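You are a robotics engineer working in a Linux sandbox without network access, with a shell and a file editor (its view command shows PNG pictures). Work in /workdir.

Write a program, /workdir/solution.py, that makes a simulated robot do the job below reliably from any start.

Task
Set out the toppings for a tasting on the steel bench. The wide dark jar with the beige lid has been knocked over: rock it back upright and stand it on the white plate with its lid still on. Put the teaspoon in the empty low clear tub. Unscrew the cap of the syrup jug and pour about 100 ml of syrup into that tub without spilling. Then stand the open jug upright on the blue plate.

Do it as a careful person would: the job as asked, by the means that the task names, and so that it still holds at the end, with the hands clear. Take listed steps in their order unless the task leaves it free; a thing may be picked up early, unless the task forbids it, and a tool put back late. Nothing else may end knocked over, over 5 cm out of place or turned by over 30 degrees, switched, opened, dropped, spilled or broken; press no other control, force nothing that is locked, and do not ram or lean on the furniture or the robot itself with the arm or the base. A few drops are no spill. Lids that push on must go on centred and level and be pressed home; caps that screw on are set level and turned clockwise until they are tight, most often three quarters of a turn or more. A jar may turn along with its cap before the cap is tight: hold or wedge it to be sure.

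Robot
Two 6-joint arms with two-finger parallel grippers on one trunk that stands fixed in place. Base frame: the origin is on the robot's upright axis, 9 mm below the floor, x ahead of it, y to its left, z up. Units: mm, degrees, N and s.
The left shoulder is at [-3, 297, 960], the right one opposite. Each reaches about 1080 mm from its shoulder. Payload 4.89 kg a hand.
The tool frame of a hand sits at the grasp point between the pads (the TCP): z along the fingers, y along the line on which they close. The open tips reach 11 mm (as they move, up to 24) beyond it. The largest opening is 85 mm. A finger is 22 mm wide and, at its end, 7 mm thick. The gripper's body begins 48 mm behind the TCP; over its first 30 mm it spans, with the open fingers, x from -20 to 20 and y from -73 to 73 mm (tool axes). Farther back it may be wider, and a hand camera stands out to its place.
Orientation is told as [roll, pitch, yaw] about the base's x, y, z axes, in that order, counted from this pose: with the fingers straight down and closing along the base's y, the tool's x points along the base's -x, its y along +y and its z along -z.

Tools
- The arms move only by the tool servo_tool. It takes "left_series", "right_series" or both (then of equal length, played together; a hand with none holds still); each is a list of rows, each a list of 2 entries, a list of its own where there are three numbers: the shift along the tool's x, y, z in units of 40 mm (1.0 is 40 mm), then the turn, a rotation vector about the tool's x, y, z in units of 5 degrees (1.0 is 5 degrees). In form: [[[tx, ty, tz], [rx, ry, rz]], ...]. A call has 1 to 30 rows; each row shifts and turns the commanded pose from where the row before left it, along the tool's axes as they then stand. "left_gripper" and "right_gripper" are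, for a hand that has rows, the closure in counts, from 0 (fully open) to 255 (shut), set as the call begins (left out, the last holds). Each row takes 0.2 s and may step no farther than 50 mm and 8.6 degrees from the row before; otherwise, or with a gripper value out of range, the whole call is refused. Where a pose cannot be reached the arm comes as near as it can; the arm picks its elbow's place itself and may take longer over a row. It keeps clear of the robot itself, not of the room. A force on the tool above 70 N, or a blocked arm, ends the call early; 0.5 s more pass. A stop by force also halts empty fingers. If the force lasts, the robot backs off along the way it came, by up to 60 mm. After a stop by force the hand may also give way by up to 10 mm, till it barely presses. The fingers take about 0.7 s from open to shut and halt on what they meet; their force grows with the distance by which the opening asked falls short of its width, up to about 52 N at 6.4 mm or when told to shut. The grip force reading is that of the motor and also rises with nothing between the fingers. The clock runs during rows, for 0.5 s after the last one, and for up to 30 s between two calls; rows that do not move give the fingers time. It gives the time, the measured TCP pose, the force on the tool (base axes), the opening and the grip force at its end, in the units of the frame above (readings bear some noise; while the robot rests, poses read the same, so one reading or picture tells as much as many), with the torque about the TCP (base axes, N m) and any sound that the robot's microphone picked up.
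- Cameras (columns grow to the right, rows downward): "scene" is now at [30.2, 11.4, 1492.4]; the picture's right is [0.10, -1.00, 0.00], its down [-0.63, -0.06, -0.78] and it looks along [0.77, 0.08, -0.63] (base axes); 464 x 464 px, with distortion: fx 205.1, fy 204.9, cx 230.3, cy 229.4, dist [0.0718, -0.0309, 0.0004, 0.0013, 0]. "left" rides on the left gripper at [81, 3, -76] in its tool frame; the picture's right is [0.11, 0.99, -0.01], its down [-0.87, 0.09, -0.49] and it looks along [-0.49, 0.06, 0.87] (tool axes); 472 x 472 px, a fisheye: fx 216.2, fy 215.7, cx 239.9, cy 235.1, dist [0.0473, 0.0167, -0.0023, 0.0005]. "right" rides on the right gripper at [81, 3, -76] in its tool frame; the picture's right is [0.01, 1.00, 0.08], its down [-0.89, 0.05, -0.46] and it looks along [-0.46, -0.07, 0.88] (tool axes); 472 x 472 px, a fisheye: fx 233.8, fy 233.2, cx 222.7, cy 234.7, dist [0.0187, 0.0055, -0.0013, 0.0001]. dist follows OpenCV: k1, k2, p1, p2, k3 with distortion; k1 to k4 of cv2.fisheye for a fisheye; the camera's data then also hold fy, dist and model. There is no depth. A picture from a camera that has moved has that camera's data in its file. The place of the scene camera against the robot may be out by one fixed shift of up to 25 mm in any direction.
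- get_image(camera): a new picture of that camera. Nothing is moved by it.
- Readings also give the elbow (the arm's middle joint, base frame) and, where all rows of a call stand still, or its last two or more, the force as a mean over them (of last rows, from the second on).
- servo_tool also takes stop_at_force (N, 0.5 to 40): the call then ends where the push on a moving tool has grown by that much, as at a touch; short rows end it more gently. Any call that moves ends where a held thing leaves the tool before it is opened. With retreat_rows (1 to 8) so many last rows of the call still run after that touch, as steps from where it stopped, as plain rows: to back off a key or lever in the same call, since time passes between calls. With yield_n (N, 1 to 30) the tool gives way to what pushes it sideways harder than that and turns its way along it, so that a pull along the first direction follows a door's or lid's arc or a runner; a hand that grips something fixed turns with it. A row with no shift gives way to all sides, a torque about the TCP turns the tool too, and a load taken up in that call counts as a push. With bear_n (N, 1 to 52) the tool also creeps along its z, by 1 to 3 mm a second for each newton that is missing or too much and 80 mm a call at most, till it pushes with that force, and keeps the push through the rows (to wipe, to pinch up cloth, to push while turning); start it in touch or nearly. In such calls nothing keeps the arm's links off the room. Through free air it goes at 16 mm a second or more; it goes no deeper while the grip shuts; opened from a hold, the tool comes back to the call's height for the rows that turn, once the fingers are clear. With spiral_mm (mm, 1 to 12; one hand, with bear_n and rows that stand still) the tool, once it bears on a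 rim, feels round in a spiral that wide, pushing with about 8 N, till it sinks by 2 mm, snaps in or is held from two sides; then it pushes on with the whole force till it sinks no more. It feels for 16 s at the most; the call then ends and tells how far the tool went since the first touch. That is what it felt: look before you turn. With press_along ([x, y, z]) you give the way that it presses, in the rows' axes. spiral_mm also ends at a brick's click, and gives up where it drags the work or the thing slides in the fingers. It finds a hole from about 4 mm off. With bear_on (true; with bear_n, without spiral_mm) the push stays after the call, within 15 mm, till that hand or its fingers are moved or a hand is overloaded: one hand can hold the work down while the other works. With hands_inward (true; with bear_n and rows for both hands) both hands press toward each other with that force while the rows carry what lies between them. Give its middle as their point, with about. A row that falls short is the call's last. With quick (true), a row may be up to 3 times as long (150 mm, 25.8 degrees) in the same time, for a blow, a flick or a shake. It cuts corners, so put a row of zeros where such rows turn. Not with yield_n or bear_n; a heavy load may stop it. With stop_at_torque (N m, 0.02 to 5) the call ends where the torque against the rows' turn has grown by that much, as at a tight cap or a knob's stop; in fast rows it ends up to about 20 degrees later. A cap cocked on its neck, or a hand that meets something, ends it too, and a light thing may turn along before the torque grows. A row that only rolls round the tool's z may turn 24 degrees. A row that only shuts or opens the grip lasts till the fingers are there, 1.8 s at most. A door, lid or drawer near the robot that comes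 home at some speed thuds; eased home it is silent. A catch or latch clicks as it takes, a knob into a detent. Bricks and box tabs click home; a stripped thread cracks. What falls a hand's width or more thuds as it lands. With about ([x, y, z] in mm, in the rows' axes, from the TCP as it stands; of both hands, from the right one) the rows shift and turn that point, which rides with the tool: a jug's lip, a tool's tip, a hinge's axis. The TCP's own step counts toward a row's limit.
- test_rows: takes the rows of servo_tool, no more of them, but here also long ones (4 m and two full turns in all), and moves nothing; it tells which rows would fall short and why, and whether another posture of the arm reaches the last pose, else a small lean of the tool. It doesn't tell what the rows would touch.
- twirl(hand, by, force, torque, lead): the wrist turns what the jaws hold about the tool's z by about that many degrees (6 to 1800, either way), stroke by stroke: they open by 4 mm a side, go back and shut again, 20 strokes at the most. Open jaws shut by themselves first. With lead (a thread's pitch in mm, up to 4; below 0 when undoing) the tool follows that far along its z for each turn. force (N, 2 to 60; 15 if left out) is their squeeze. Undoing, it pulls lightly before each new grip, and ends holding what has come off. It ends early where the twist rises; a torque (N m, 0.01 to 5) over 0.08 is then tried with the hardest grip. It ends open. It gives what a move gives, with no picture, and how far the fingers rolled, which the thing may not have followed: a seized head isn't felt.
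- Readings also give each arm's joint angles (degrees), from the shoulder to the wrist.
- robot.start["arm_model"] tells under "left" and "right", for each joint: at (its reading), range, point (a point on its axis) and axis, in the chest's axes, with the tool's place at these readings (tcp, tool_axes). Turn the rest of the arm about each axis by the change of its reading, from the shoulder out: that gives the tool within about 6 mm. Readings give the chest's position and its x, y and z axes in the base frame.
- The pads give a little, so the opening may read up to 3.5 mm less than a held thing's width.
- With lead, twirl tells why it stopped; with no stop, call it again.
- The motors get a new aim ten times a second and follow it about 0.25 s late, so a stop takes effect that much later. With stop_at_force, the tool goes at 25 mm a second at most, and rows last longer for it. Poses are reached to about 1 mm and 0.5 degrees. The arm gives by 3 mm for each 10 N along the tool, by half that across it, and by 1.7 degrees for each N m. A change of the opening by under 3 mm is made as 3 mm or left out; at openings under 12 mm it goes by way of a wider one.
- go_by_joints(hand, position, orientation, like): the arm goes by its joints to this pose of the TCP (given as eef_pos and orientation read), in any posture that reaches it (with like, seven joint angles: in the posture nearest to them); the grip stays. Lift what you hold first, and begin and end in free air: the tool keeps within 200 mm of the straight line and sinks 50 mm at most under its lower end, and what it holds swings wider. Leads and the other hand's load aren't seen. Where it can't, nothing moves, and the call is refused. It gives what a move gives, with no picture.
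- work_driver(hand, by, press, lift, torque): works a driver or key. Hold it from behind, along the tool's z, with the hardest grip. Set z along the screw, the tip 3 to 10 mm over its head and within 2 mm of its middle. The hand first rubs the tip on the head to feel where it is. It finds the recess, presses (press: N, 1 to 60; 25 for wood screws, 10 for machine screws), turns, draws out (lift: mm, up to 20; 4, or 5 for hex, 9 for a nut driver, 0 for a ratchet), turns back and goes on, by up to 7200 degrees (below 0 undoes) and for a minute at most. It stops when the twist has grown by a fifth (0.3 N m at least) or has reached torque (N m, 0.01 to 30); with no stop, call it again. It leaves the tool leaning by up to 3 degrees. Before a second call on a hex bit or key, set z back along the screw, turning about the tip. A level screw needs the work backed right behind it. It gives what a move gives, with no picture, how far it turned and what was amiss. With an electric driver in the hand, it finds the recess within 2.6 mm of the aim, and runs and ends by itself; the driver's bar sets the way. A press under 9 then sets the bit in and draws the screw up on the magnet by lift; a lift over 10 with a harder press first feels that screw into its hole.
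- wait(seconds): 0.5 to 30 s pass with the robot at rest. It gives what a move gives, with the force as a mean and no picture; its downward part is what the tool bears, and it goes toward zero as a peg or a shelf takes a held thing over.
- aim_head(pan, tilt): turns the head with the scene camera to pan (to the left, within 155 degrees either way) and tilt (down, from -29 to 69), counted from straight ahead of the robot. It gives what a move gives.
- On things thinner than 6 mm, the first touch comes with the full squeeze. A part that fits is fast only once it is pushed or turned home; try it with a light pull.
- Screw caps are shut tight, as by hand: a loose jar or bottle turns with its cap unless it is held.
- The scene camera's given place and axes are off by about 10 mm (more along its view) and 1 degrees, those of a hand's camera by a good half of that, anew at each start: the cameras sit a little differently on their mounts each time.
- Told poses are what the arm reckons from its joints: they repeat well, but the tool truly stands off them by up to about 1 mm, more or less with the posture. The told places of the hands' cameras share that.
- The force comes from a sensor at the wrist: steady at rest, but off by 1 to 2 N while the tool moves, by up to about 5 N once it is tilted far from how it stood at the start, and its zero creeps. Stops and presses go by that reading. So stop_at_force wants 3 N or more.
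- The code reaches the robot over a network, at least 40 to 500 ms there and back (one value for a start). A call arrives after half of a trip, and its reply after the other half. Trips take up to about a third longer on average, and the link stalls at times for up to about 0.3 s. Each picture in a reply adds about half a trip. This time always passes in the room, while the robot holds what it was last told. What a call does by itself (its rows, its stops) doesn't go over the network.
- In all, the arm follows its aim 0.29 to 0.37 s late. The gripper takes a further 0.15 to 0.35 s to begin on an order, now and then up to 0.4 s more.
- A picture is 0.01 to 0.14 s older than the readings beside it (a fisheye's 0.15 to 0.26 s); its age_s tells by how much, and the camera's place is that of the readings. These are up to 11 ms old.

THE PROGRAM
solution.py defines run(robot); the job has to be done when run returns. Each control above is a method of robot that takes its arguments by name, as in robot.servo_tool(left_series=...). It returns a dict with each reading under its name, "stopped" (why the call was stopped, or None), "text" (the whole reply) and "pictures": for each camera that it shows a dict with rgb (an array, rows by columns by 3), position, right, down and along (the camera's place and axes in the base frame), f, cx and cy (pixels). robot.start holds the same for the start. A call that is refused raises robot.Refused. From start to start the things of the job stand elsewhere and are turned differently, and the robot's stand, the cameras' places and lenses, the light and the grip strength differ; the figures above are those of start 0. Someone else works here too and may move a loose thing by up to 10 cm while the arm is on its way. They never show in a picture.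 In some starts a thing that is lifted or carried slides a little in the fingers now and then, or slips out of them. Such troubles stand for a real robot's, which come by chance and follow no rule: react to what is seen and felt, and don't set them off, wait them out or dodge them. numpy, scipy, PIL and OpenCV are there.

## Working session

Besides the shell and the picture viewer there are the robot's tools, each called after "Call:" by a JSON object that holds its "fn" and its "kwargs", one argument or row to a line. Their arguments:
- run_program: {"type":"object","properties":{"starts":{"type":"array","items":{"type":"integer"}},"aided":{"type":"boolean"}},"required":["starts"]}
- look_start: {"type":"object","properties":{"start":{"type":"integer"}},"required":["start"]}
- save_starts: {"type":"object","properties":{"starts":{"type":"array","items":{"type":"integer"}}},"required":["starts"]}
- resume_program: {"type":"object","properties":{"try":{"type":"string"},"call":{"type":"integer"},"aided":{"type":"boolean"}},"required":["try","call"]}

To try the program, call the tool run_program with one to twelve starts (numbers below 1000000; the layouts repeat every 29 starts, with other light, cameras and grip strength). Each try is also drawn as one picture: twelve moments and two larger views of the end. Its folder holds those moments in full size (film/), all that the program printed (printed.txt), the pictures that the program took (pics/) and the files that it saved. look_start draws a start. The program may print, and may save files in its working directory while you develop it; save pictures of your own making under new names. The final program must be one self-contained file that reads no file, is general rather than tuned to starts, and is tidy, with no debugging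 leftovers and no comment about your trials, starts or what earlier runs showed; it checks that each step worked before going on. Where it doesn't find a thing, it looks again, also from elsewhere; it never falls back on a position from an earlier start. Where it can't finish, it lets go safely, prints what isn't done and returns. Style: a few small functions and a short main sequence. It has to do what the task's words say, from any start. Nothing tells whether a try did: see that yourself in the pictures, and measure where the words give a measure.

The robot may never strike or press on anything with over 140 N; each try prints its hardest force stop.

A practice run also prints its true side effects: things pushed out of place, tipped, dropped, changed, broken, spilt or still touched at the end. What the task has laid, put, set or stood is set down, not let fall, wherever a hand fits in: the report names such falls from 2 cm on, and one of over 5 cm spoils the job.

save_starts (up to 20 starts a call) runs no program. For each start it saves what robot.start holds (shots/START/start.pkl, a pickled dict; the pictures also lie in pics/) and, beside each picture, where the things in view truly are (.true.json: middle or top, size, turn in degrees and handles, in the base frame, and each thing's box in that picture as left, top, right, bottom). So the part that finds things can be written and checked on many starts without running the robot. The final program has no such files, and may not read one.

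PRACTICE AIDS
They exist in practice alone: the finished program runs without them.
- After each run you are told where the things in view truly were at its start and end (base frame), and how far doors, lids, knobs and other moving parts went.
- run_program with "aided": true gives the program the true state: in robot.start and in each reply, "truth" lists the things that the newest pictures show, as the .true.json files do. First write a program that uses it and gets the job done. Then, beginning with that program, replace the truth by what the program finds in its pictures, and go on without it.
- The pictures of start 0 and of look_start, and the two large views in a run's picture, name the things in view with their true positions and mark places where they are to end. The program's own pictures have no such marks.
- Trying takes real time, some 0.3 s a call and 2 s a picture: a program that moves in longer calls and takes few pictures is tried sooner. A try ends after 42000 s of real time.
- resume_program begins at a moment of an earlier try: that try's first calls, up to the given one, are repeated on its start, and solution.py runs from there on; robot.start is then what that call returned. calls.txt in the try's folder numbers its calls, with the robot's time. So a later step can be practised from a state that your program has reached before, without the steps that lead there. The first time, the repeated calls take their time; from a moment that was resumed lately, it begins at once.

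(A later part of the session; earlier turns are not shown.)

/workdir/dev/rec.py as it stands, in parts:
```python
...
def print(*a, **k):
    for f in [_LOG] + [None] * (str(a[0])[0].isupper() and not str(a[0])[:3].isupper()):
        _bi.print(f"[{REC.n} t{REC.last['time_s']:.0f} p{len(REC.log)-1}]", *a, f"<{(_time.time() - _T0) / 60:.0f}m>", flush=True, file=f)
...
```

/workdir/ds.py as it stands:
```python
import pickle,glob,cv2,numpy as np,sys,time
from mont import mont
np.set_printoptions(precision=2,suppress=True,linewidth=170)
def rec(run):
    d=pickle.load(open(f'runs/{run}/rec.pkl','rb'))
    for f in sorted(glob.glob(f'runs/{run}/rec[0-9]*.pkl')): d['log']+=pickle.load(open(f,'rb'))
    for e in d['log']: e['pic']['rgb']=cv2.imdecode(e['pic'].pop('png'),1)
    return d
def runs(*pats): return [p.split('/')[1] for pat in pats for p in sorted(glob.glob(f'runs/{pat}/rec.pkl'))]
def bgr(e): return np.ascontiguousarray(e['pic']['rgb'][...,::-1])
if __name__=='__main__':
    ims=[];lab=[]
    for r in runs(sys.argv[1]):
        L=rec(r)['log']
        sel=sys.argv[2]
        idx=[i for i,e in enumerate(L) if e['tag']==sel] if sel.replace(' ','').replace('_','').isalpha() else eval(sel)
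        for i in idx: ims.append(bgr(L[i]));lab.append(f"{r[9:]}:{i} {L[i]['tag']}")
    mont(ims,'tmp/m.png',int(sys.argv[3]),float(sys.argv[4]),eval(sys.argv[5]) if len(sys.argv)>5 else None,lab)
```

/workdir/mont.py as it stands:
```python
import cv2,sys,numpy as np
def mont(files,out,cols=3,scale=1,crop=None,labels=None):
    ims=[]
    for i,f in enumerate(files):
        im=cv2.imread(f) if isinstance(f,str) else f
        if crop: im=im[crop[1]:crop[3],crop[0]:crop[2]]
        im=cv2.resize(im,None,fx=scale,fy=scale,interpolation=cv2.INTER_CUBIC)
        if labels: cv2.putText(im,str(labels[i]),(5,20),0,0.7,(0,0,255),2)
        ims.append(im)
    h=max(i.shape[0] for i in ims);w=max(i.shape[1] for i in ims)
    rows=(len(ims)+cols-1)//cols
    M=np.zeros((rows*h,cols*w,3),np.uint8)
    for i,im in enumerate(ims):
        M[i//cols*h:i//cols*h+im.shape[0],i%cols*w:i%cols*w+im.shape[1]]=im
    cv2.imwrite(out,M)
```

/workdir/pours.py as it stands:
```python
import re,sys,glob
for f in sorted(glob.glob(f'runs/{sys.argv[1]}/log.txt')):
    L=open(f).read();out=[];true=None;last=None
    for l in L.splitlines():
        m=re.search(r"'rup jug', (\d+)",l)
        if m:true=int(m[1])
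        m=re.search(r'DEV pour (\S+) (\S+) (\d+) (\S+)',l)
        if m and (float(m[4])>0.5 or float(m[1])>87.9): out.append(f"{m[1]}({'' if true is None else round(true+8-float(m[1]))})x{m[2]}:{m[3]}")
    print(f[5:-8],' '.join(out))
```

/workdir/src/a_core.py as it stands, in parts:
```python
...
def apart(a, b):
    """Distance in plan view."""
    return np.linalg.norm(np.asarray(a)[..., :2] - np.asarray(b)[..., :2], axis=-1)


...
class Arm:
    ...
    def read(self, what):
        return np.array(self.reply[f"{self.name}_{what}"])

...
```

```bash
cd /workdir; sed -n '/stand_jar/,/put_spoon/p' runs/041_start24/log.txt | cut -c1-150; grep -h "landed" runs/041_*/log.txt; python3 heel.py "041_*" | cut -c1-170; python3 pours.py "041_*"; tail -22 runs/041_start2/log.txt | cut -c1-150
```

```text
[39 t73 p10] ===== stand_jar <2m>
[42 t79 p11] see white plate [ 803.3 -436.1  854.8] 0 err [ 0.3 -0.1 -1.2]  tilt 0 <2m>
[45 t84 p12] see lying jar [ 622.  -552.1  854.8] 345 err [-1.8  1.2  6.8] -2 tilt 90 <2m>
[48 t90 p13] see jug [ 563.5 -546.3  854.8] 256 err [ 0.7 -0.2 -1.2] -3 tilt 0 <2m>
[48 t90 p13] approach jug right pitch 90 <2m>
[51 t95 p14] DEV hover jug 0.64 [-0.3  0.3  0. ] <2m>
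[55 t102 p14] grip 40.9 53.5 <2m>
[62 t122 p14] Looking again, as the jug was in the way. <3m>
[65 t128 p15] see white plate [ 803.3 -435.9  854.8] 0 err [ 0.3  0.1 -1.2]  tilt 0 <3m>
[68 t132 p16] see lying jar [ 624.4 -554.2  854.8] 345 err [ 0.6 -1.   6.8] -2 tilt 90 <3m>
[68 t132 p16] approach lying jar right pitch 50 <3m>
[71 t139 p17] DEV hover lying jar 0.86 [-0.1 -0.2  0. ] <4m>
[75 t145 p17] grip 81.1 53.7 <4m>
[83 t164 p18] see white plate [ 803.6 -435.7  854.8] 0 err [ 0.6  0.3 -1.2]  tilt 0 <5m>
[86 t168 p19] see jar [ 660.5 -559.4  854.8] 0 err [ 0.5 -0.4 -1.2]  tilt 0 <5m>
[86 t168 p19] approach jar right pitch 90 <5m>
[89 t174 p20] DEV hover jar 0.86 [-0.  -0.3  0. ] <5m>
[93 t181 p20] grip 79.6 53.1 <5m>
[95 t185 p20] STOP stopped in row 9 (right hand): the held thing left the tool; the commanded pose is now the measured one <5m>
[98 t190 p20] Looking again, as the right arm stopped in row 9 (right hand): the held thing left the tool; the commanded pose is now the measured one.
[104 t199 p22] see white plate [ 818.8 -364.   854.8] 0 err [-0.2 -0.  -1.2]  tilt 0 <6m>
[110 t205 p24] see jar [ 712.7 -475.6  854.8] 0 err [-0.3 -0.6 -1.2]  tilt 0 <6m>
[110 t205 p24] approach jar right pitch 90 <6m>
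[113 t209 p25] DEV hover jar 0.85 [ 0.3 -0.5  0. ] <6m>
[117 t216 p25] grip 80.4 53.7 <7m>
[121 t222 p26] DEV target white plate 0.12 [-101.2   45.4    0. ] <7m>
[129 t233 p27] see white plate [ 819.1 -364.8  854.8] 0 err [ 0.1 -0.8 -1.2]  tilt 0 <7m>
[132 t237 p28] see jar [ 818.1 -364.5  860.8] 0 err [ 0.1  0.5 -1.2]  tilt 0 <8m>
[132 t237 p28] ===== put_spoon <8m>
[204 t401 p38] DEV landed True 7.4 [ 0.2  0.1 -9.2] <11m>
[230 t465 p42] DEV landed True 2.1 [-0.7  0.3 -8.7] <13m>
[239 t510 p42] DEV landed True 3.9 [ 1.3 -0.9 -7.6] <15m>
[227 t456 p41] DEV landed True 2.5 [ -1.1   0.6 -11.6] <13m>
[248 t476 p47] DEV landed True 3.0 [ -2.   -0.4 -10.9] <15m>
start14 43 targ tilt 61 grip [ 41.   0. 176.] heel-cap [14.  2.] heel-tub [-201.    2.] foot 15.0 lip [-39.   2. 144.] 15.3
start14 44 pour tilt 60 grip [ 41.   1. 176.] heel-cap [10.  3.] heel-tub [-205.   -0.] foot 15.0 lip [-45.  -0. 148.] 15.1
start14 57 pour tilt 77 grip [ 41.   0. 174.] heel-cap [3. 1.] heel-tub [-212.   -2.] foot 18.0 lip [-23.  -2.  97.] 14.5
start2 43 targ tilt 62 grip [ 41.   0. 179.] heel-cap [8. 3.] heel-tub [-205.    4.] foot 15.0 lip [-41.   4. 141.] 16.7
start2 44 pour tilt 60 grip [ 41.  -0. 179.] heel-cap [8. 3.] heel-tub [-204.    4.] foot 15.0 lip [-45.   4. 147.] 16.6
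start2 57 pour tilt 77 grip [ 41.   0. 175.] heel-cap [2. 3.] heel-tub [-210.    4.] foot 17.0 lip [-21.   4.  96.] 16.4
start22 42 targ tilt 61 grip [ 39.   0. 178.] heel-cap [2. 4.] heel-tub [-201.    4.] foot 16.0 lip [-39.   4. 145.] 20.7
start22 43 pour tilt 59 grip [ 38.   0. 178.] heel-cap [0. 4.] heel-tub [-207.   -1.] foot 16.0 lip [-50.  -1. 151.] 21.7
start22 52 pour tilt 70 grip [ 40.   1. 177.] heel-cap [-1.  4.] heel-tub [-209.   -1.] foot 17.0 lip [-30.  -1. 119.] 21.3
start24 48 targ tilt 61 grip [ 39.  -1. 178.] heel-cap [ 9. -1.] heel-tub [-202.    0.] foot 15.0 lip [-41.   0. 144.] 16.3
start24 49 pour tilt 59 grip [ 39.  -1. 178.] heel-cap [ 8. -1.] heel-tub [-204.    1.] foot 15.0 lip [-46.   1. 150.] 16.4
start24 58 pour tilt 72 grip [ 42.  -1. 176.] heel-cap [ 5. -1.] heel-tub [-207.    2.] foot 16.0 lip [-24.   2. 113.] 16.3
041_start14 81.9(-2)x1.0:3 82.9(-2)x3.0:31 85.3(-1)x1.0:41 85.5(-2)x3.0:67 86.2(-1)x2.2:88 86.6(-2)x0.8:97
041_start2 83.5(-2)x1.0:7 84.0(-1)x3.0:40 84.7(-2)x3.0:49 85.8(-2)x3.0:75 86.5(-2)x1.6:90 86.9(-2)x0.7:98
041_start22 75.1(-2)x1.0:3 76.1(-2)x3.0:23 76.9(-2)x3.0:40 77.8(-2)x3.0:55 78.7(-2)x3.0:75 79.5(-2)x1.6:91 79.8(-2)x0.6:97
041_start24 78.4(-2)x1.0:6 79.1(-2)x3.0:33 79.8(-2)x3.0:56 80.6(-2)x2.9:81 81.3(-1)x1.3:97
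[275 t576 p54] DEV pour 84.7 3.0 49 2.8 [ 1.1  2.4 -5.8] [-0.1  0.1 -0. ] 9.9 <41m>
[278 t583 p55]    true [('rup jug', 76, [715.0, -241.0, 941.0]), ('jug cap', 0, [734.0, -157.0, 857.0])] <48m>
[278 t583 p55] DEV pour 85.8 3.0 75 7.9 [ 1.1  2.4 -5.5] [-0.1  0.1 -0. ] 9.9 <48m>
[281 t588 p56]    true [('rup jug', 77, [716.0, -241.0, 940.0]), ('jug cap', 0, [734.0, -157.0, 857.0])] <51m>
[281 t588 p56] DEV pour 86.5 1.6 90 7.3 [ 0.7  2.4 -5.8] [-0.2  0.1 -0. ] 9.9 <51m>
[284 t593 p57]    true [('rup jug', 77, [715.0, -242.0, 939.0]), ('jug cap', 0, [734.0, -157.0, 857.0])] <54m>
[284 t593 p57] DEV pour 86.9 0.7 98 8.7 [ 0.6  2.6 -5.7] [-0.2  0.1 -0. ] 9.9 <54m>
[289 t614 p57] ===== stand_jug <56m>
[292 t622 p58] see blue plate [ 984.7 -126.2  847. ] 0 err [ 3.7 -2.2  0. ]  tilt 0 <57m>
[295 t626 p59] see open jug [740.3 -42.2 847. ] 132 err [ 1.8 -1.1  0. ] 2 tilt 0 <57m>
[295 t626 p59] approach open jug right pitch 45 <57m>
[300 t636 p59] grip 33.3 21.0 <57m>
[302 t640 p59] STOP stopped in row 8 (right hand): the held thing left the tool; the commanded pose is now the measured one <57m>
[305 t645 p59] Looking again, as the right arm stopped in row 8 (right hand): the held thing left the tool; the commanded pose is now the measured one
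[308 t649 p60] see blue plate [ 982.7 -122.6  847. ] 0 err [1.7 1.4 0. ]  tilt 0 <58m>
[314 t659 p62] see open jug [798.2 -61.6 847. ] 129 err [-0.4  1.5  0. ] 0 tilt 0 <58m>
[314 t659 p62] approach open jug right pitch 45 <58m>
[319 t671 p62] grip 33.3 20.6 <58m>
[323 t677 p63] DEV target blue plate 0.44 [ 2.1 -1.8  0. ] <59m>
[331 t691 p64] see blue plate [ 984.2 -122.4  847. ] 0 err [3.2 1.6 0. ]  tilt 0 <59m>
[334 t698 p65] see open jug [ 982.2 -123.1  853. ] 129 err [-1.4  1.   0. ] 0 tilt 0 <59m>
[334 t698 p65] The tasting is set out, with about 98 ml of syrup. <59m>
```

View /workdir/runs/041_start24/film.png

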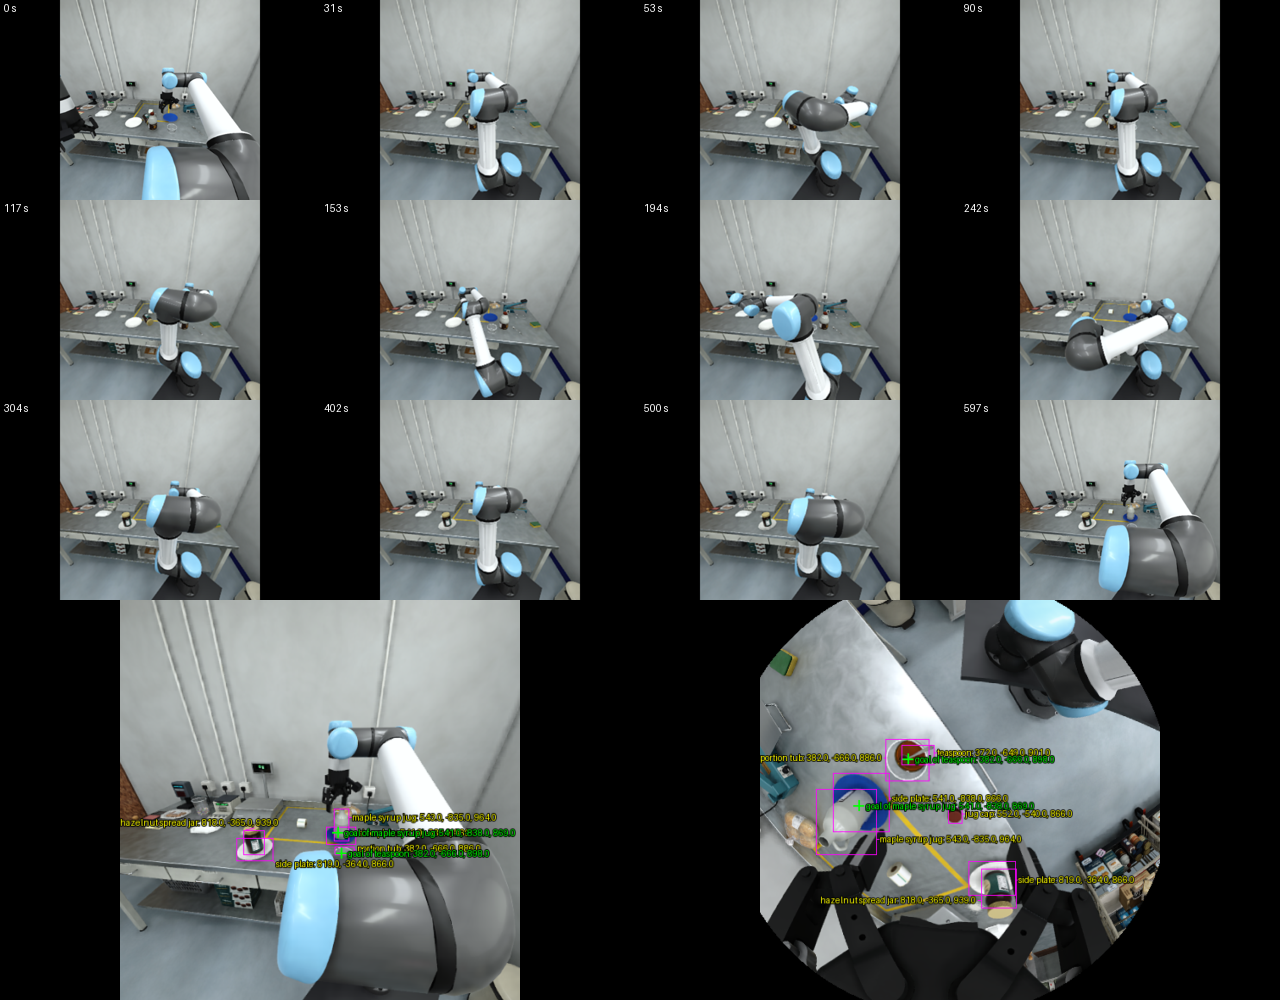

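```bash
cd /workdir && cat > moves.py <<'E'
"""when did things that we don't handle (or before we handle them) move?"""
from lab import *
for r in runs(*sys.argv[1:]):
    d=rec(r);last={};L=d['log']
    for i,e in enumerate(L):
        for t in e['truth'] or []:
            if 'centre' not in t: continue
            n=t['name'];c=np.array(t['centre'])
            if 'plate' in n:
                ks=[k for k in last if k.startswith(n) and apart(last[k][0],c)<150];n=ks[0] if ks else n+str(i)+str(c[1])
            if n in last and apart(last[n][0],c)>12:
                j=last[n][1];tags=[x['tag'] for x in L[j:i+1]]
                key={'spread':'jar','jar lid':'jar','jug':'jug','spoon':'spoon'};k=next((v for a,v in key.items() if a in n),None)
                log=open(f'runs/{r}/log.txt').read().split('\n');n0,n1=L[max(j-1,0)]['call'],e['call']
                gripped=any(('grip ' in l or 'pinch' in l or 'DEV pour' in l) and n0<=int(l[1:].split()[0])<=n1 for l in log if l.startswith('['))
                if not(k and gripped) and 'lid' not in n: print(r,n[:16],round(apart(last[n][0],c)),f'{j}-{i}',tags[:5],'hand',[round(np.linalg.norm(np.array(L[x]['reply'][L[x]['cam']+'_eef_pos'])-last[n][0])) for x in(j,i)])
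            last[n]=c,i
E
python3 moves.py "03[2-9]_*" "04*" | cut -c1-170; python3 ds.py "04[01]_*" "target white plate" 5 0.6
```

```text
Traceback (most recent call last):
  File "/workdir/moves.py", line 14, in <module>
    log=open(f'runs/{r}/log.txt').read().split('\n');n0,n1=L[max(j-1,0)]['call'],e['call']
        ~~~~^^^^^^^^^^^^^^^^^^^^^
FileNotFoundError: [Errno 2] No such file or directory: 'runs/032_start2/log.txt'
```

View /workdir/tmp/m.png

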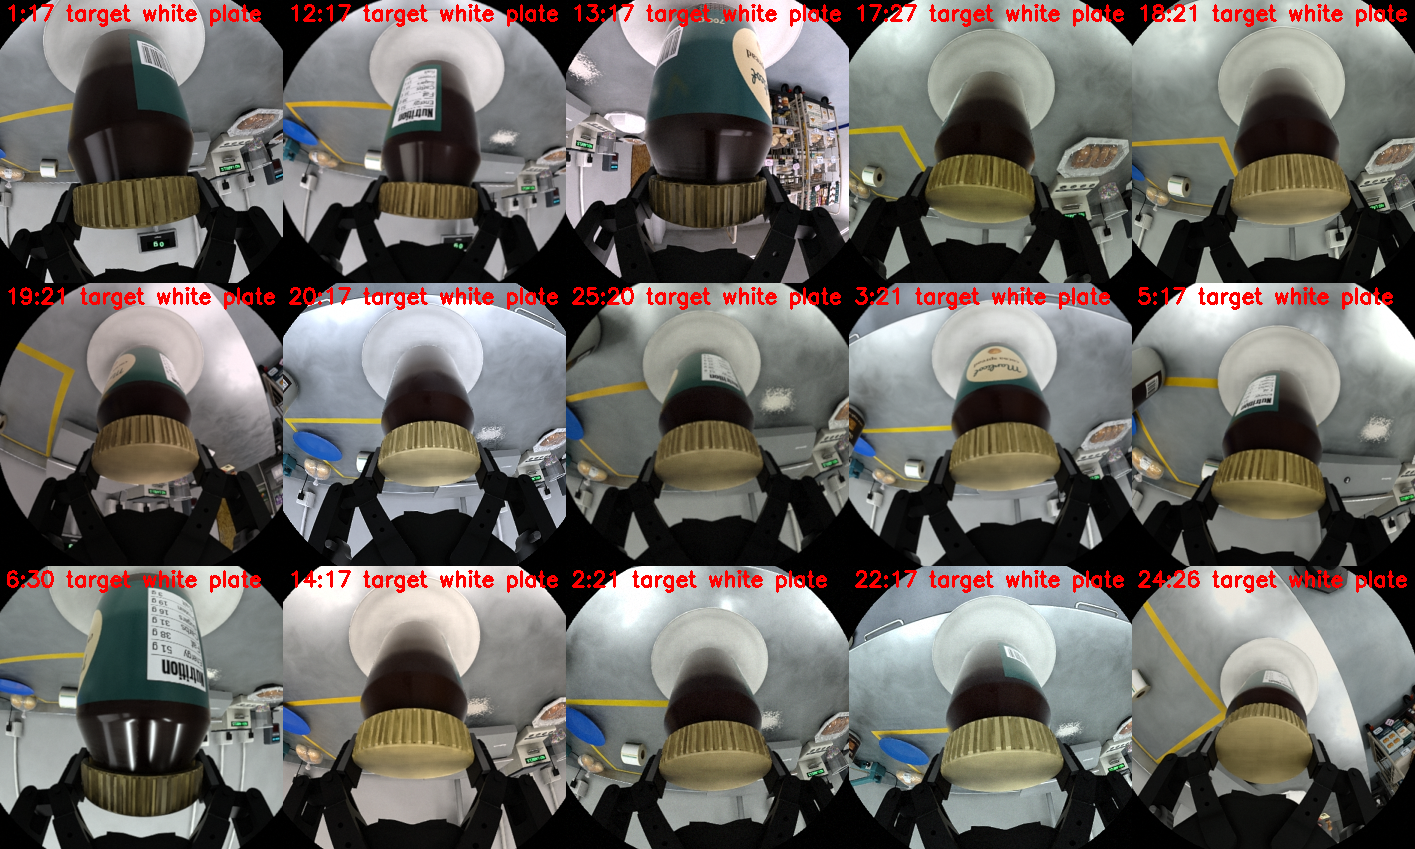

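```bash
cd /workdir && python3 moves.py "03[4-9]_*" "04*" | cut -c1-170; grep -h "DEV target" runs/04[01]*/log.txt runs/037*/log.txt | awk '{print $6,$7,$8}' | sort | tr '\n' ';'
```

```text
034_start0 teaspoon 102 22-23 ['hover spoon', 'tub'] hand [91, 423]
034_start9 portion tub 63 10-11 ['tub', 'white plate'] hand [235, 717]
036_start9 maple syrup jug 99 4-5 ['hover open jug', 'target tub with spoon'] hand [162, 128]
036_start9 maple syrup jug 91 21-22 ['hover open jug', 'target tub with spoon'] hand [161, 123]
036_start9 maple syrup jug 85 39-40 ['hover open jug', 'target tub with spoon'] hand [160, 119]
037_start15 side plate0-38.0 82 10-11 ['tub', 'white plate'] hand [490, 548]
040_start19 teaspoon 84 27-28 ['hover spoon', 'tub'] hand [89, 338]
040_start3 teaspoon 74 27-28 ['hover spoon', 'tub'] hand [87, 509]
040_start6 teaspoon 55 36-37 ['hover spoon', 'tub'] hand [85, 344]
041_start24 side plate0-436. 74 20-21 ['hover jar', 'white plate'] hand [277, 287]
blue plate 0.04;blue plate 0.07;blue plate 0.26;blue plate 0.34;blue plate 0.36;blue plate 0.4;blue plate 0.44;blue plate 0.48;blue plate 0.49;blue plate 0.54;blue plate 0.55;blue plate 0.57;blue plate 0.59;tub 0.18 [;tub 0.19 [-25.5;tub 0.2 [;tub 0.2 [;tub 0.21 [;tub 0.24 [-0.8;tub 0.26 [-61.5;tub 0.26 [1.1;tub 0.27 [0.8;tub 0.29 [;tub 0.35 [-4.1;tub 0.4 [-4.1;tub 0.48 [;tub 0.48 [;tub 0.5 [;tub 0.5 [-7.1;tub 0.59 [-4.5;tub 0.63 [0.7;tub 0.68 [-4.5;tub 0.71 [;tub 0.71 [-3.;tub 0.71 [-3.;tub 0.72 [-3.4;tub 0.74 [;tub 0.81 [;tub 0.85 [;tub 0.96 [0.;tub 0.97 [-0.5;tub with spoon;tub with spoon;tub with spoon;tub with spoon;tub with spoon;tub with spoon;tub with spoon;tub with spoon;tub with spoon;tub with spoon;white plate -0.0;white plate 0.09;white plate 0.1;white plate 0.12;white plate 0.14;white plate 0.16;white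 plate 0.16;white plate 0.16;white plate 0.16;white plate 0.19;white plate 0.2;white plate 0.22;white plate 0.23;white plate 0.27;white plate 0.29;white plate 0.29;white plate 0.29;white plate 0.3;white plate 0.31;white plate 0.32;white plate 0.33;white plate 0.34;white plate 0.34;white plate 0.34;white plate 0.39;
```

```bash
cd /workdir && wc -l src/*.py && cat src/a_core.py src/b_view.py
```

```text
  197 src/a_core.py
   81 src/b_view.py
  218 src/c_find.py
  233 src/d_bench.py
  207 src/e_carry.py
  322 src/f_steps.py
   40 src/z_main.py
 1298 total
"""Set out the tasting: jar onto the white plate, spoon into the tub, 100 ml of syrup, jug onto the blue plate.

Lengths are mm, angles degrees, places in the base frame. A pose is a pair (TCP, 3x3 tool axes).
"""
import itertools
from collections import deque
from contextlib import contextmanager, suppress
from dataclasses import dataclass
from typing import Callable

import cv2
import numpy as np
from scipy.spatial.transform import Rotation

X, Y, UP = np.eye(3)
DOWN = np.diag([-1.0, 1.0, -1.0])
STILL = [[0, 0, 0], [0, 0, 0]]
JOINT_RANGE = np.array([[-120, 120], [-60, 100], [7, 158], [-60, 265], [15, 145], [-172, 172]])
FINGER_BALLS = 6
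HAND_BALLS = [[0, 0, -95, 42], [0, 0, -160, 45], [0, 0, -242, 65], [75, 0, -95, 32]]
WRIST_AT_ZERO = np.array([[-1.0, 0, 0], [0, 0, -1], [0, -1, 0]])
OPEN = 85                   # the widest opening of the fingers
SHUT_TIPS = 24              # how far the shut fingers reach beyond the TCP
PARKED = [350, 550, 1250]   # where the left hand waits; the right one opposite
OVERHEAD = 260              # a hand this high over the bench clears all that stands on it
USUAL_BENCH_HEIGHT = 850    # only to aim the first pictures; the true height is felt
PLATE_FLOOR = 6


class Trouble(Exception):
    """A step did not work out."""


class Blocked(Trouble):
    """No arm has a way to do it, as things stand."""


class Lost(Trouble):
    """Trying again won't help."""


# ---------------------------------------------------------------- geometry

def turn(axis, angle):
    return cv2.Rodrigues(np.asarray(axis, float) * np.radians(angle))[0]


def heading(angle):
    a = np.radians(angle)
    return np.stack([np.cos(a), np.sin(a), 0 * a], -1)


def bearing(vector):
    return np.degrees(np.arctan2(vector[1], vector[0]))


def wrap(angle):
    return (angle + 180) % 360 - 180


def fanned(step, limit=180):
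    """Angles either way from 0, the smallest first."""
    return sorted(range(-limit, min(limit, 179) + 1, step), key=abs)


def apart(a, b):
    """Distance in plan view."""
    return np.linalg.norm(np.asarray(a)[..., :2] - np.asarray(b)[..., :2], axis=-1)


def lowest(balls):
    return (balls[:, 2] - balls[:, 3]).min()


def pitched(azimuth, pitch, roll=0):
    """Tool axes with the fingers `pitch` below level. Unrolled, they close level and the camera trails."""
    return turn(UP, azimuth) @ turn(Y, pitch - 90) @ DOWN @ turn(UP, roll)


def holding(point, axes, ahead):
    """The pose that has `point` so far ahead of the TCP."""
    return point - ahead * axes[:, 2], axes


def shifted(pose, shift):
    return pose[0] + shift, pose[1]


def upright(at, yaw):
    return at, turn(UP, yaw)


def within(frame, pose):
    """A pose given in a thing's own frame, put in the base frame."""
    return frame[0] + frame[1] @ pose[0], frame[1] @ pose[1]


# ---------------------------------------------------------------- arms

class Arm:
    def __init__(self, robot, name):
        self.robot, self.name, self.reply = robot, name, robot.start
        self.mirror = np.diag([1.0, 1 if name == "left" else -1, 1])
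        self.base = self.mirror @ [60, 420, 960]
        self.aim = self.pose()
        self.lens = self.aim[1].T @ (robot.start["pictures"][name]["position"] - self.aim[0])
        self.lens_error = np.zeros(3)

    def read(self, what):
        return np.array(self.reply[f"{self.name}_{what}"])

    def pose(self):
        return self.read("eef_pos"), Rotation.from_euler("xyz", self.read("orientation"), True).as_matrix() @ DOWN

    def forward(self, q):
        swing, hand = turn(UP, -q[0]), turn(Y, q[1] + q[2] - q[3])
        wrist = 425 * turn(Y, q[1]) @ UP + 392 * turn(Y, q[1] + q[2]) @ UP + 100 * hand @ X - 134 * Y
        axes = swing @ hand @ turn(X, q[4]) @ turn(Y, q[5]) @ WRIST_AT_ZERO
        return self.base + self.mirror @ (swing @ wrist + 242 * axes[:, 2]), self.mirror @ axes @ self.mirror

    def joints(self, pose, slack=0):
        """Joint angles for a pose, elbow up and wrist unflipped, or None if it is out of reach."""
        axes = self.mirror @ pose[1] @ self.mirror
        wrist = self.mirror @ (pose[0] - self.base) - 242 * axes[:, 2]
        out = np.sqrt(max(wrist[:2] @ wrist[:2] - 134 ** 2, 0))
        swing = bearing(wrist) + bearing([out, 134])
        m = turn(UP, -swing) @ axes @ WRIST_AT_ZERO.T
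        hand = bearing([m[2, 1], m[0, 1]])
        out, up = np.array([out, wrist[2]]) - 100 * heading(-hand)[:2]
        elbow = np.degrees(np.arccos(np.clip((out ** 2 + up ** 2 - 425 ** 2 - 392 ** 2) / (2 * 425 * 392), -1, 1)))
        shoulder = bearing([up, out]) - bearing(425 * X + 392 * heading(elbow))
        q = np.array([-swing, shoulder, elbow, wrap(shoulder + elbow - hand - 104) + 104,
                      np.degrees(np.arccos(np.clip(m[1, 1], -1, 1))), bearing([-m[1, 2], m[1, 0]])])
        off_trunk = apart(self.mirror @ self.base, -425 * np.sin(np.radians(shoulder)) * heading(swing)) - 140
        return q if min(*q - JOINT_RANGE[:, 0], *JOINT_RANGE[:, 1] - q, off_trunk / 5) >= -slack else None

    def balls(self, q, opening):
        """Spheres (x, y, z, radius) that enclose the hand, the wrist and the forearm."""
        place, axes = self.forward(q)
        tip = [0, opening / 2 + 6, 10 - (opening / 28) ** 2, 13]
        finger = np.array([tip, [0, opening / 2 + 12, -20, 17], [0, 50, -60, 25]])
        hand = np.vstack([finger, finger * [1, -1, 1, 1], HAND_BALLS])
        hand[:, :3] = place + hand[:, :3] @ axes.T
        elbow, forearm = 425 * turn(Y, q[1]) @ UP, 392 * turn(Y, q[1] + q[2]) @ UP
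        arm = elbow + [0.5 * forearm, 0.75 * forearm, forearm, forearm - 134 * Y]
        return np.vstack([hand, np.c_[self.base + arm @ (self.mirror @ turn(UP, -q[0])).T, [50, 50, 65, 65]]])

    def send(self, rows, **options):
        self.reply = self.robot.servo_tool(**{f"{self.name}_series": rows}, **options)

    def follow(self, poses, step=40, swing=7, **options):
        """Go straight from pose to pose. Returns why the robot stopped early, or None."""
        rows, (place, axes) = [], self.aim
        for goal, goal_axes in poses:
            spin = Rotation.from_matrix(axes.T @ goal_axes).as_rotvec(degrees=True)
            count = int(max(np.linalg.norm(goal - place) / step, np.linalg.norm(spin) / swing)) + 1
            for _ in range(count):
                rows.append([(axes.T @ (goal - place) / count / 40).tolist(), (spin / count / 5).tolist()])
                axes = axes @ turn(spin, 1 / count)
            place = goal
        self.aim = poses[-1]
        for first in range(0, len(rows), 30):
            self.send(rows[first:first + 30], **options)
            why = self.reply["stopped"] or next((key for key in self.reply if "out of reach" in key), None)
            if why:
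                self.aim = self.pose()
                return why
        return None

    def move(self, *poses, **options):
        why = self.follow(poses, **options)
        if why:
            raise Trouble(f"the {self.name} arm {why}")

    def lifted(self, q, height):
        """The joint angles with the upper arm, then the forearm raised till all of the hand is that high."""
        while lowest(self.balls(q, OPEN)) < height and q[1] + q[2] > 0:
            q = q - ([0, 1, 0, 1, 0, 0] if q[1] > -10 else [0, 0, 1, 1, 0, 0])
        return q

    def travel(self, pose, height):
        """Swing the arm to a pose by its joints, passing at that height at least."""
        start, end = self.joints(self.aim, slack=90), self.joints(pose)
        if end is None:
            raise Trouble(f"a place is out of the {self.name} arm's reach")
        stops = [start, self.lifted(start, height), self.lifted(end, height), end]
        self.move(*[self.forward(q) for a, b in zip(stops, stops[1:])
                    for q in np.linspace(a, b, int(np.ceil(abs(b - a).max() / 12)) + 1)[1:]], pose, step=48, swing=8)

    def grip(self, opening):
        self.send([STILL], **{f"{self.name}_gripper": int(round(255 - 3 * opening))})

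    def push(self):
        """The upward force on the tool at rest."""
        self.send([STILL] * 2)
        self.reply = self.robot.wait(seconds=1)
        return self.read("mean force")[2]


# ---------------------------------------------------------------- pictures

def grid(*axes):
    return np.array(list(itertools.product(*axes)), float)


def climb(score, start, steps, halvings=3):
    """Pattern search for the maximum of a score that takes many candidates at once."""
    best, steps = np.array(start, float), np.array(steps, float)
    pattern = grid(*[(0, -1, 1)] * len(best))
    for _ in range(40):
        values = score(best + pattern * steps)
        best += pattern[values.argmax()] * steps
        if values.argmax() == 0:
            if halvings == 0:
                break
            steps, halvings = steps / 2, halvings - 1
    return best, values.max()


class View:
    """A picture of a hand camera, split into layers that can be read at points in space."""

    def __init__(self, picture, pose, lens_error):
        self.picture, self.pose = picture, pose
        self.eye = picture["position"] + pose[1] @ lens_error
        self.axes = np.array([picture["right"], picture["down"], picture["along"]])
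        r, g, b = cv2.split(np.log(cv2.GaussianBlur(picture["rgb"].astype(np.float32), (0, 0), 0.7) + 8))
        self.grey = (r + g + b) / 3
        steel = (self.grey > 4.3) & (self.grey < 5.5) & (np.hypot(r - g, g - b) < 0.3)
        self.red, self.yellow, self.blue = (tint - np.median(tint[steel]) for tint in (r - g, g - b, b - r))
        self.beige = np.exp(-((self.yellow - 0.42) / 0.25) ** 2 - ((self.red - 0.13) / 0.2) ** 2) * (self.grey > 3.7)
        self.lines = cv2.morphologyEx(self.grey, cv2.MORPH_TOPHAT, np.ones((7, 7)))
        bend = abs(self.grey - cv2.GaussianBlur(self.grey, (0, 0), 1.5))
        self.grain = np.log(cv2.GaussianBlur(bend, (0, 0), 1) + 0.004)
        self.grain -= np.median(self.grain[steel])
        self.bare = np.float32((self.grain < 0.7) & (np.hypot(self.red, self.yellow) < 0.3) & (self.grey > 3.7))

    def pixels(self, points):
        c = self.picture
        x, y, z = np.tensordot(self.axes, points - self.eye, (1, -1)).astype(np.float32)
        off_axis = np.hypot(x, y) + 1e-6
        angle = np.arctan2(off_axis, z)
        scale = angle * np.polyval(np.float32([*c["dist"][::-1], 1]), np.minimum(angle, 1.5) ** 2) / off_axis
        return np.float32(x * scale * c["f"] + c["cx"]), np.float32(y * scale * c["fy"] + c["cy"])

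    def read(self, layer, points):
        """The layer's values where the points appear; NaN outside the picture."""
        columns, rows = self.pixels(points.reshape(-1, *points.shape[-2:]))
        return cv2.remap(layer, columns, rows, cv2.INTER_LINEAR, borderValue=np.nan).reshape(points.shape[:-1])

    def contrast(self, layer, inside, outside, full):
        """From -1 to 1: how far the layer is higher at the inside points than at their outside partners."""
        return np.nan_to_num(np.tanh((self.read(layer, inside) - self.read(layer, outside)) / full)).mean(-1)

    def edge(self, layer, points, outward, full):
        """The contrast across an outline, taken close to it and a little farther off."""
        return np.mean([self.contrast(layer, points - step, points + step, full) for step in (outward, 2 * outward)], 0)


def pad_edges():
    """Pairs of points, light side and dark side, along the edges of the open finger pads in the tool frame."""
    edges = [((11, 43.7, -24), (11, 43.7, 6), Y), ((11, 48.8, -24), (11, 48.8, -1), -Y),
             ((11, 45, -26.3), (11, 48, -26.3), UP), ((-7, 42.5, 11), (7, 42.5, 11), UP),
             ((-11, 42.5, -22), (-11, 42.5, 8), -Y)]
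    pairs = np.concatenate([[np.linspace(a, b, 8) + side * light for side in (1, -1)] for a, b, light in edges], 1)
    return np.concatenate([pairs, pairs * [1, -1, 1]], 1)


def lens_error(view):
    """How far the camera sits from its given place, in tool axes, found from where it sees the open fingers."""
    place, axes = view.pose

    def score(shifts):
        light, dark = place + (pad_edges()[:, None] - shifts[:, None]) @ axes.T
        return view.contrast(view.grey, light, dark, 1)

    shifts = grid(np.arange(-15, 16, 1.5), np.arange(-15, 16, 1), np.arange(-27, 28, 1.5))
    return climb(score, shifts[score(shifts).argmax()], [1, 1, 1])[0]
```

```bash
cd /workdir && cat src/c_find.py
```

```text
# ---------------------------------------------------------------- what the things look like
# Each function scores many guesses at once: `at` is where the thing stands, `ahead` the way it points,
# and `blur` how far the guess may be off.

ROUND = heading(np.arange(0, 360, 10))
BOTH = np.array([1, -1])[:, None, None, None]
TUB_FLOOR_RADIUS, TUB_FLARE = 39.7, 1 / 6


def unit(vectors):
    return vectors / np.linalg.norm(vectors, axis=-1, keepdims=True)


def along(first, last, count):
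    return np.linspace(first, last, count)[:, None]


def disc(view, layer, centre, radius, blur, full):
    return view.edge(layer, centre + radius * ROUND, blur * ROUND, full)


def drum(view, layer, at, radius, heights, blur, full):
    """Contrast round an upright cylinder whose outline runs at one height on the near side, at another behind."""
    near = (ROUND * (view.eye - at)).sum(-1, keepdims=True) > radius
    return disc(view, layer, at + np.where(near, *heights) * UP, radius, blur, full)


def flanks(view, layer, centres, axis, radius, blur, full):
    """Contrast along the two straight outlines of a round body."""
    ray = centres - view.eye
    across = BOTH * unit(np.cross(axis, ray))
    return view.edge(layer, centres + radius * across, blur * across, full).mean(0)


def white_plate(view, at, ahead, blur):
    face = view.read(view.grey, at + 15 * UP + 80 * ROUND)
    uneven = np.median(np.nan_to_num(abs(face - np.roll(face, 3, -1)), nan=1), -1)
    lighter = disc(view, view.grey, at + 19 * UP, 100, blur, 0.4)
    warmer = disc(view, view.blue, at + 19 * UP, 100, blur, -0.1)
    return np.maximum(lighter, (lighter + 2 * warmer) / 3) - uneven


def blue_plate(view, at, ahead, blur):
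    return disc(view, view.blue, at + 19 * UP, 100, blur, 1)


def tub(view, at, ahead, blur):
    rim, wide = at + 59 * UP + 50.25 * ROUND, cv2.dilate(view.lines, np.ones((3, 3)))
    lines = wide if blur > 3 else (wide + view.lines) / 2
    rise = view.read(lines, rim) - view.read(view.lines, rim + BOTH * (blur + 4) * ROUND).max(0)
    return np.nan_to_num(np.tanh(rise / 0.15)).mean(-1)


def cap(view, at, ahead, blur):
    return drum(view, view.red, at, 20.5, (0, 20), blur, 0.7)


def jug_cap(view, at, ahead, blur):
    return cap(view, at + 188 * UP, ahead, blur)


def jug_mouth(view, at, ahead, blur):
    shoulder = (view.read(view.grey, at + 160 * UP + 34 * ROUND) > 4.2).mean(-1)
    return shoulder * drum(view, view.grey, at, 13.3, (205, 177), blur, -1.5)


def jug_handle(view, at, ahead, blur):
    bar, across = at + 180 * UP + along(24, 50, 12) * ahead, BOTH * np.cross(UP, ahead)
    middle, flank, beside = (view.read(view.grey, bar + offset * across) for offset in (0, 4, 7.5))
    ridge = np.tanh((middle - flank) / 0.1).min(0).clip(0) + 0.6 * np.tanh(abs(flank - beside) / 0.1).min(0)
    pale = (np.hypot(view.read(view.red, bar), view.read(view.yellow, bar)) < 0.25) & (middle[0] > 4.2)
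    return np.nan_to_num(pale * ridge).mean(-1)


def capped_jug(view, at, ahead, blur):
    return jug_cap(view, at, ahead, blur) + 0.1 * jug_handle(view, at, ahead, blur)


def open_jug(view, at, ahead, blur):
    return jug_mouth(view, at, ahead, blur) + 0.1 * jug_handle(view, at, ahead, blur)


def standing_jar(view, at, ahead, blur):
    return drum(view, view.beige, at, 40.5, (134, 155), blur, 0.6)


def lying_jar(view, at, ahead, blur):
    centre = at + 46 * UP
    across = unit(np.cross(ahead, view.eye - centre))
    angles = along(0.2, np.pi - 0.2, 10)
    near = np.cos(angles) * across + np.sin(angles) * np.cross(across, ahead)

    def end(layer, middle, way, radius, full):
        shows = (way * (view.eye - middle)).sum(-1, keepdims=True) > 0
        return view.edge(layer, middle + radius * np.where(shows, -near, near), blur * (way - shows * near), full)

    shoulder = np.nan_to_num(np.tanh(2 * (4.2 - view.read(view.grey, centre + 28 * ahead + 42 * near)))).mean(-1)
    return np.mean([end(view.beige, centre - 10.5 * ahead, -ahead, 40.5, 0.6),
                    end(view.beige, centre + 10.5 * ahead, ahead, 40.5, 0.6),
                    flanks(view, view.beige, centre + along(-6, 6, 3) * ahead, ahead, 40.5, blur, 0.6),
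                    flanks(view, view.grey, centre + along(45, 140, 10) * ahead, ahead, 45, blur + 4, -0.6),
                    end(view.grey, centre + 143 * ahead, ahead, 44, -0.6), shoulder], 0)


def lying_lid(view, at, ahead, blur):
    centre, outward = at + 46 * UP, ROUND[:, :1] * UP + ROUND[:, 1:2] * np.cross(UP, ahead)
    near = (outward * (view.eye - centre)).sum(-1, keepdims=True) > 40.5
    return view.edge(view.beige, centre + np.where(near, 10.5, -10.5) * ahead + 40.5 * outward, blur * outward, 0.6)


def spoon_shape(view, at, ahead, blur):
    across = unit(np.cross(UP, ahead))
    up, outward = np.cross(ahead, across), ROUND[:, :1] * ahead + ROUND[:, 1:2] * across
    rim = at + 10 * up + 12 * outward + 8 * ROUND[:, :1] * ahead
    stem = at - along(30, 112, 14) * ahead + along(13, 3, 14) * up
    rise = view.read(view.grain, stem) - view.read(view.grain, stem + BOTH * (5 + 2 * blur) * across).max(0)
    bowl = view.contrast(view.grain, rim, rim + (4 + 2 * blur) * outward, 1.5)
    handle = np.nan_to_num(np.tanh(rise / 1.5)).mean(-1)
    return (bowl + handle + np.minimum(bowl, handle)) / 3


def spoon(view, at, ahead, blur):
    around = at + (87 * ROUND[:, :1] - 45) * ahead + 32 * ROUND[:, 1:2] * np.cross(UP, ahead)
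    return spoon_shape(view, at, ahead, blur) * np.nan_to_num(view.read(view.bare, around)).mean(-1) ** 2


def leaning_spoon(view, at, ahead, blur):
    stem, across = at - along(5, 68, 16) * ahead + along(31, 83, 16) * UP, BOTH * np.cross(UP, ahead)
    bowl = at + 19 * ahead + 16 * UP
    return (view.contrast(view.grain, stem + 2.5 * across, stem + 11 * across, 1).mean(0)
            + 0.3 * view.contrast(view.grain, bowl + 8 * ROUND, bowl + 26 * ROUND, 1))


def spoon_bowl(view, at, ahead, blur):
    return view.contrast(view.grain, at + 9 * UP + 12 * ROUND, at + 9 * UP + 36 * ROUND, 1.5)


def syrup_in(view, at):
    """The millilitres in the tub, from the depth at which a filling of its shape fits the amber outline."""
    light = np.exp(view.grey - (view.red + 2 * view.yellow) / 3)
    near = ROUND @ (view.eye - at) - TUB_FLOOR_RADIUS > TUB_FLARE * (view.eye - at)[2]

    def score(guesses):
        heights = np.where(near, 0, guesses[:, 2:])[..., None]
        outline = at + guesses[:, None] * [1, 1, 0] + heights * UP + (TUB_FLOOR_RADIUS + TUB_FLARE * heights) * ROUND
        return view.edge(light, outline, ROUND, -300)

    covered = (view.read(view.blue, at + along(20, 34, 4)[:, None] * ROUND) < -0.35).mean()
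    if covered < 0.5:
        return 15 * covered
    guesses = grid(range(-8, 9, 2), range(-8, 9, 2), range(0, 50, 3))
    depth = climb(score, guesses[score(guesses).argmax()], [1, 1, 2])[0][2] - 1
    return np.pi * depth * (TUB_FLOOR_RADIUS + TUB_FLARE * (1 + depth / 2)) ** 2 / 1000


def jar_lid(view, at, ahead, blur):
    return np.nan_to_num(view.read(view.beige, at + 46 * UP + 25 * ROUND)).mean(-1)


@dataclass
class Kind:
    looks: Callable     # its score
    cue: Callable       # a score that needs no direction; the same function for a round thing
    blur: float         # the step at which the cue still finds it
    sure: float         # the least score that counts as found
    sight: tuple        # how to look at it: height to aim at, distance, pitch
    posts: list         # upright cylinders that enclose it: how far ahead, height, radius


JUG_POSTS = [(0, 150, 49), (0, 210, 22), (42, 190, 14)]
KINDS = {
    "white plate": Kind(white_plate, white_plate, 20, 0.4, (0, 360, 58), [(0, 20, 100)]),
    "blue plate": Kind(blue_plate, blue_plate, 20, 0.35, (0, 360, 58), [(0, 20, 100)]),
    "lying jar": Kind(lying_jar, jar_lid, 12, 0.4, (46, 290, 70), [(20, 92, 50), (65, 92, 50), (110, 92, 52)]),
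    "lying lid": Kind(lying_lid, jar_lid, 8, 0.5, (46, 290, 70), []),
    "jar": Kind(standing_jar, standing_jar, 12, 0.5, (150, 230, 75), [(0, 156, 46)]),
    "spoon": Kind(spoon, spoon_bowl, 6, 0.52, (0, 300, 66), [(0, 14, 23), (-45, 14, 15), (-100, 10, 17)]),
    "tub": Kind(tub, tub, 6, 0.6, (30, 300, 58), [(0, 61, 51)]),
    "leaning spoon": Kind(leaning_spoon, tub, 6, 0.35, (30, 280, 85), [(-62, 92, 16)]),
    "jug": Kind(capped_jug, jug_cap, 8, 0.5, (205, 200, 90), JUG_POSTS),
    "open jug": Kind(open_jug, jug_mouth, 4, 0.65, (205, 200, 90), JUG_POSTS),
    "cap": Kind(cap, cap, 8, 0.4, (10, 300, 75), [(0, 20, 21)]),
}


def scorer(view, looks, level, blur):
    """A score function for rows of (x, y, yaw)."""
    def score(guesses):
        return np.concatenate([looks(view, (part * [1, 1, 0] + level * UP)[:, None], heading(part[:, 2:]), blur)
                               for part in np.array_split(guesses, len(guesses) // 2000 + 1)])
    return score


def fit(view, kind, guess, level):
    """Refine a guess (x, y, yaw). Returns the score, the place and the yaw."""
    fine = max(1.2, np.linalg.norm(view.eye - [*guess[:2], level + kind.sight[0]]) / 140)
    for blur in (max(kind.blur / 2, fine), fine):
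        steps = [blur, blur, blur * (kind.looks is not kind.cue)]
        guess, score = climb(scorer(view, kind.looks, level, blur), guess, steps, 2)
    return score, np.array([*guess[:2], level]), guess[2]


def search(view, kind, places, count):
    """The fits at the likeliest few of many places."""
    guesses, level = places * [1, 1, 0], places[0, 2]
    cues, fits = scorer(view, kind.cue, level, kind.blur)(guesses), []
    for _ in range(count):
        guess = guesses[cues.argmax()]
        cues[apart(guesses, guess) < 40] = -np.inf
        if kind.looks is not kind.cue:
            guess, _ = climb(scorer(view, kind.cue, level, kind.blur / 3), guess, [kind.blur / 2] * 2 + [0], 2)
            span = np.arange(-2, 3) * kind.blur
            turned = guess + grid(span, span, np.arange(0, 360, 4))
            guess = turned[scorer(view, kind.looks, level, kind.blur / 2)(turned).argmax()]
        fits.append(fit(view, kind, guess, level))
    return fits
```

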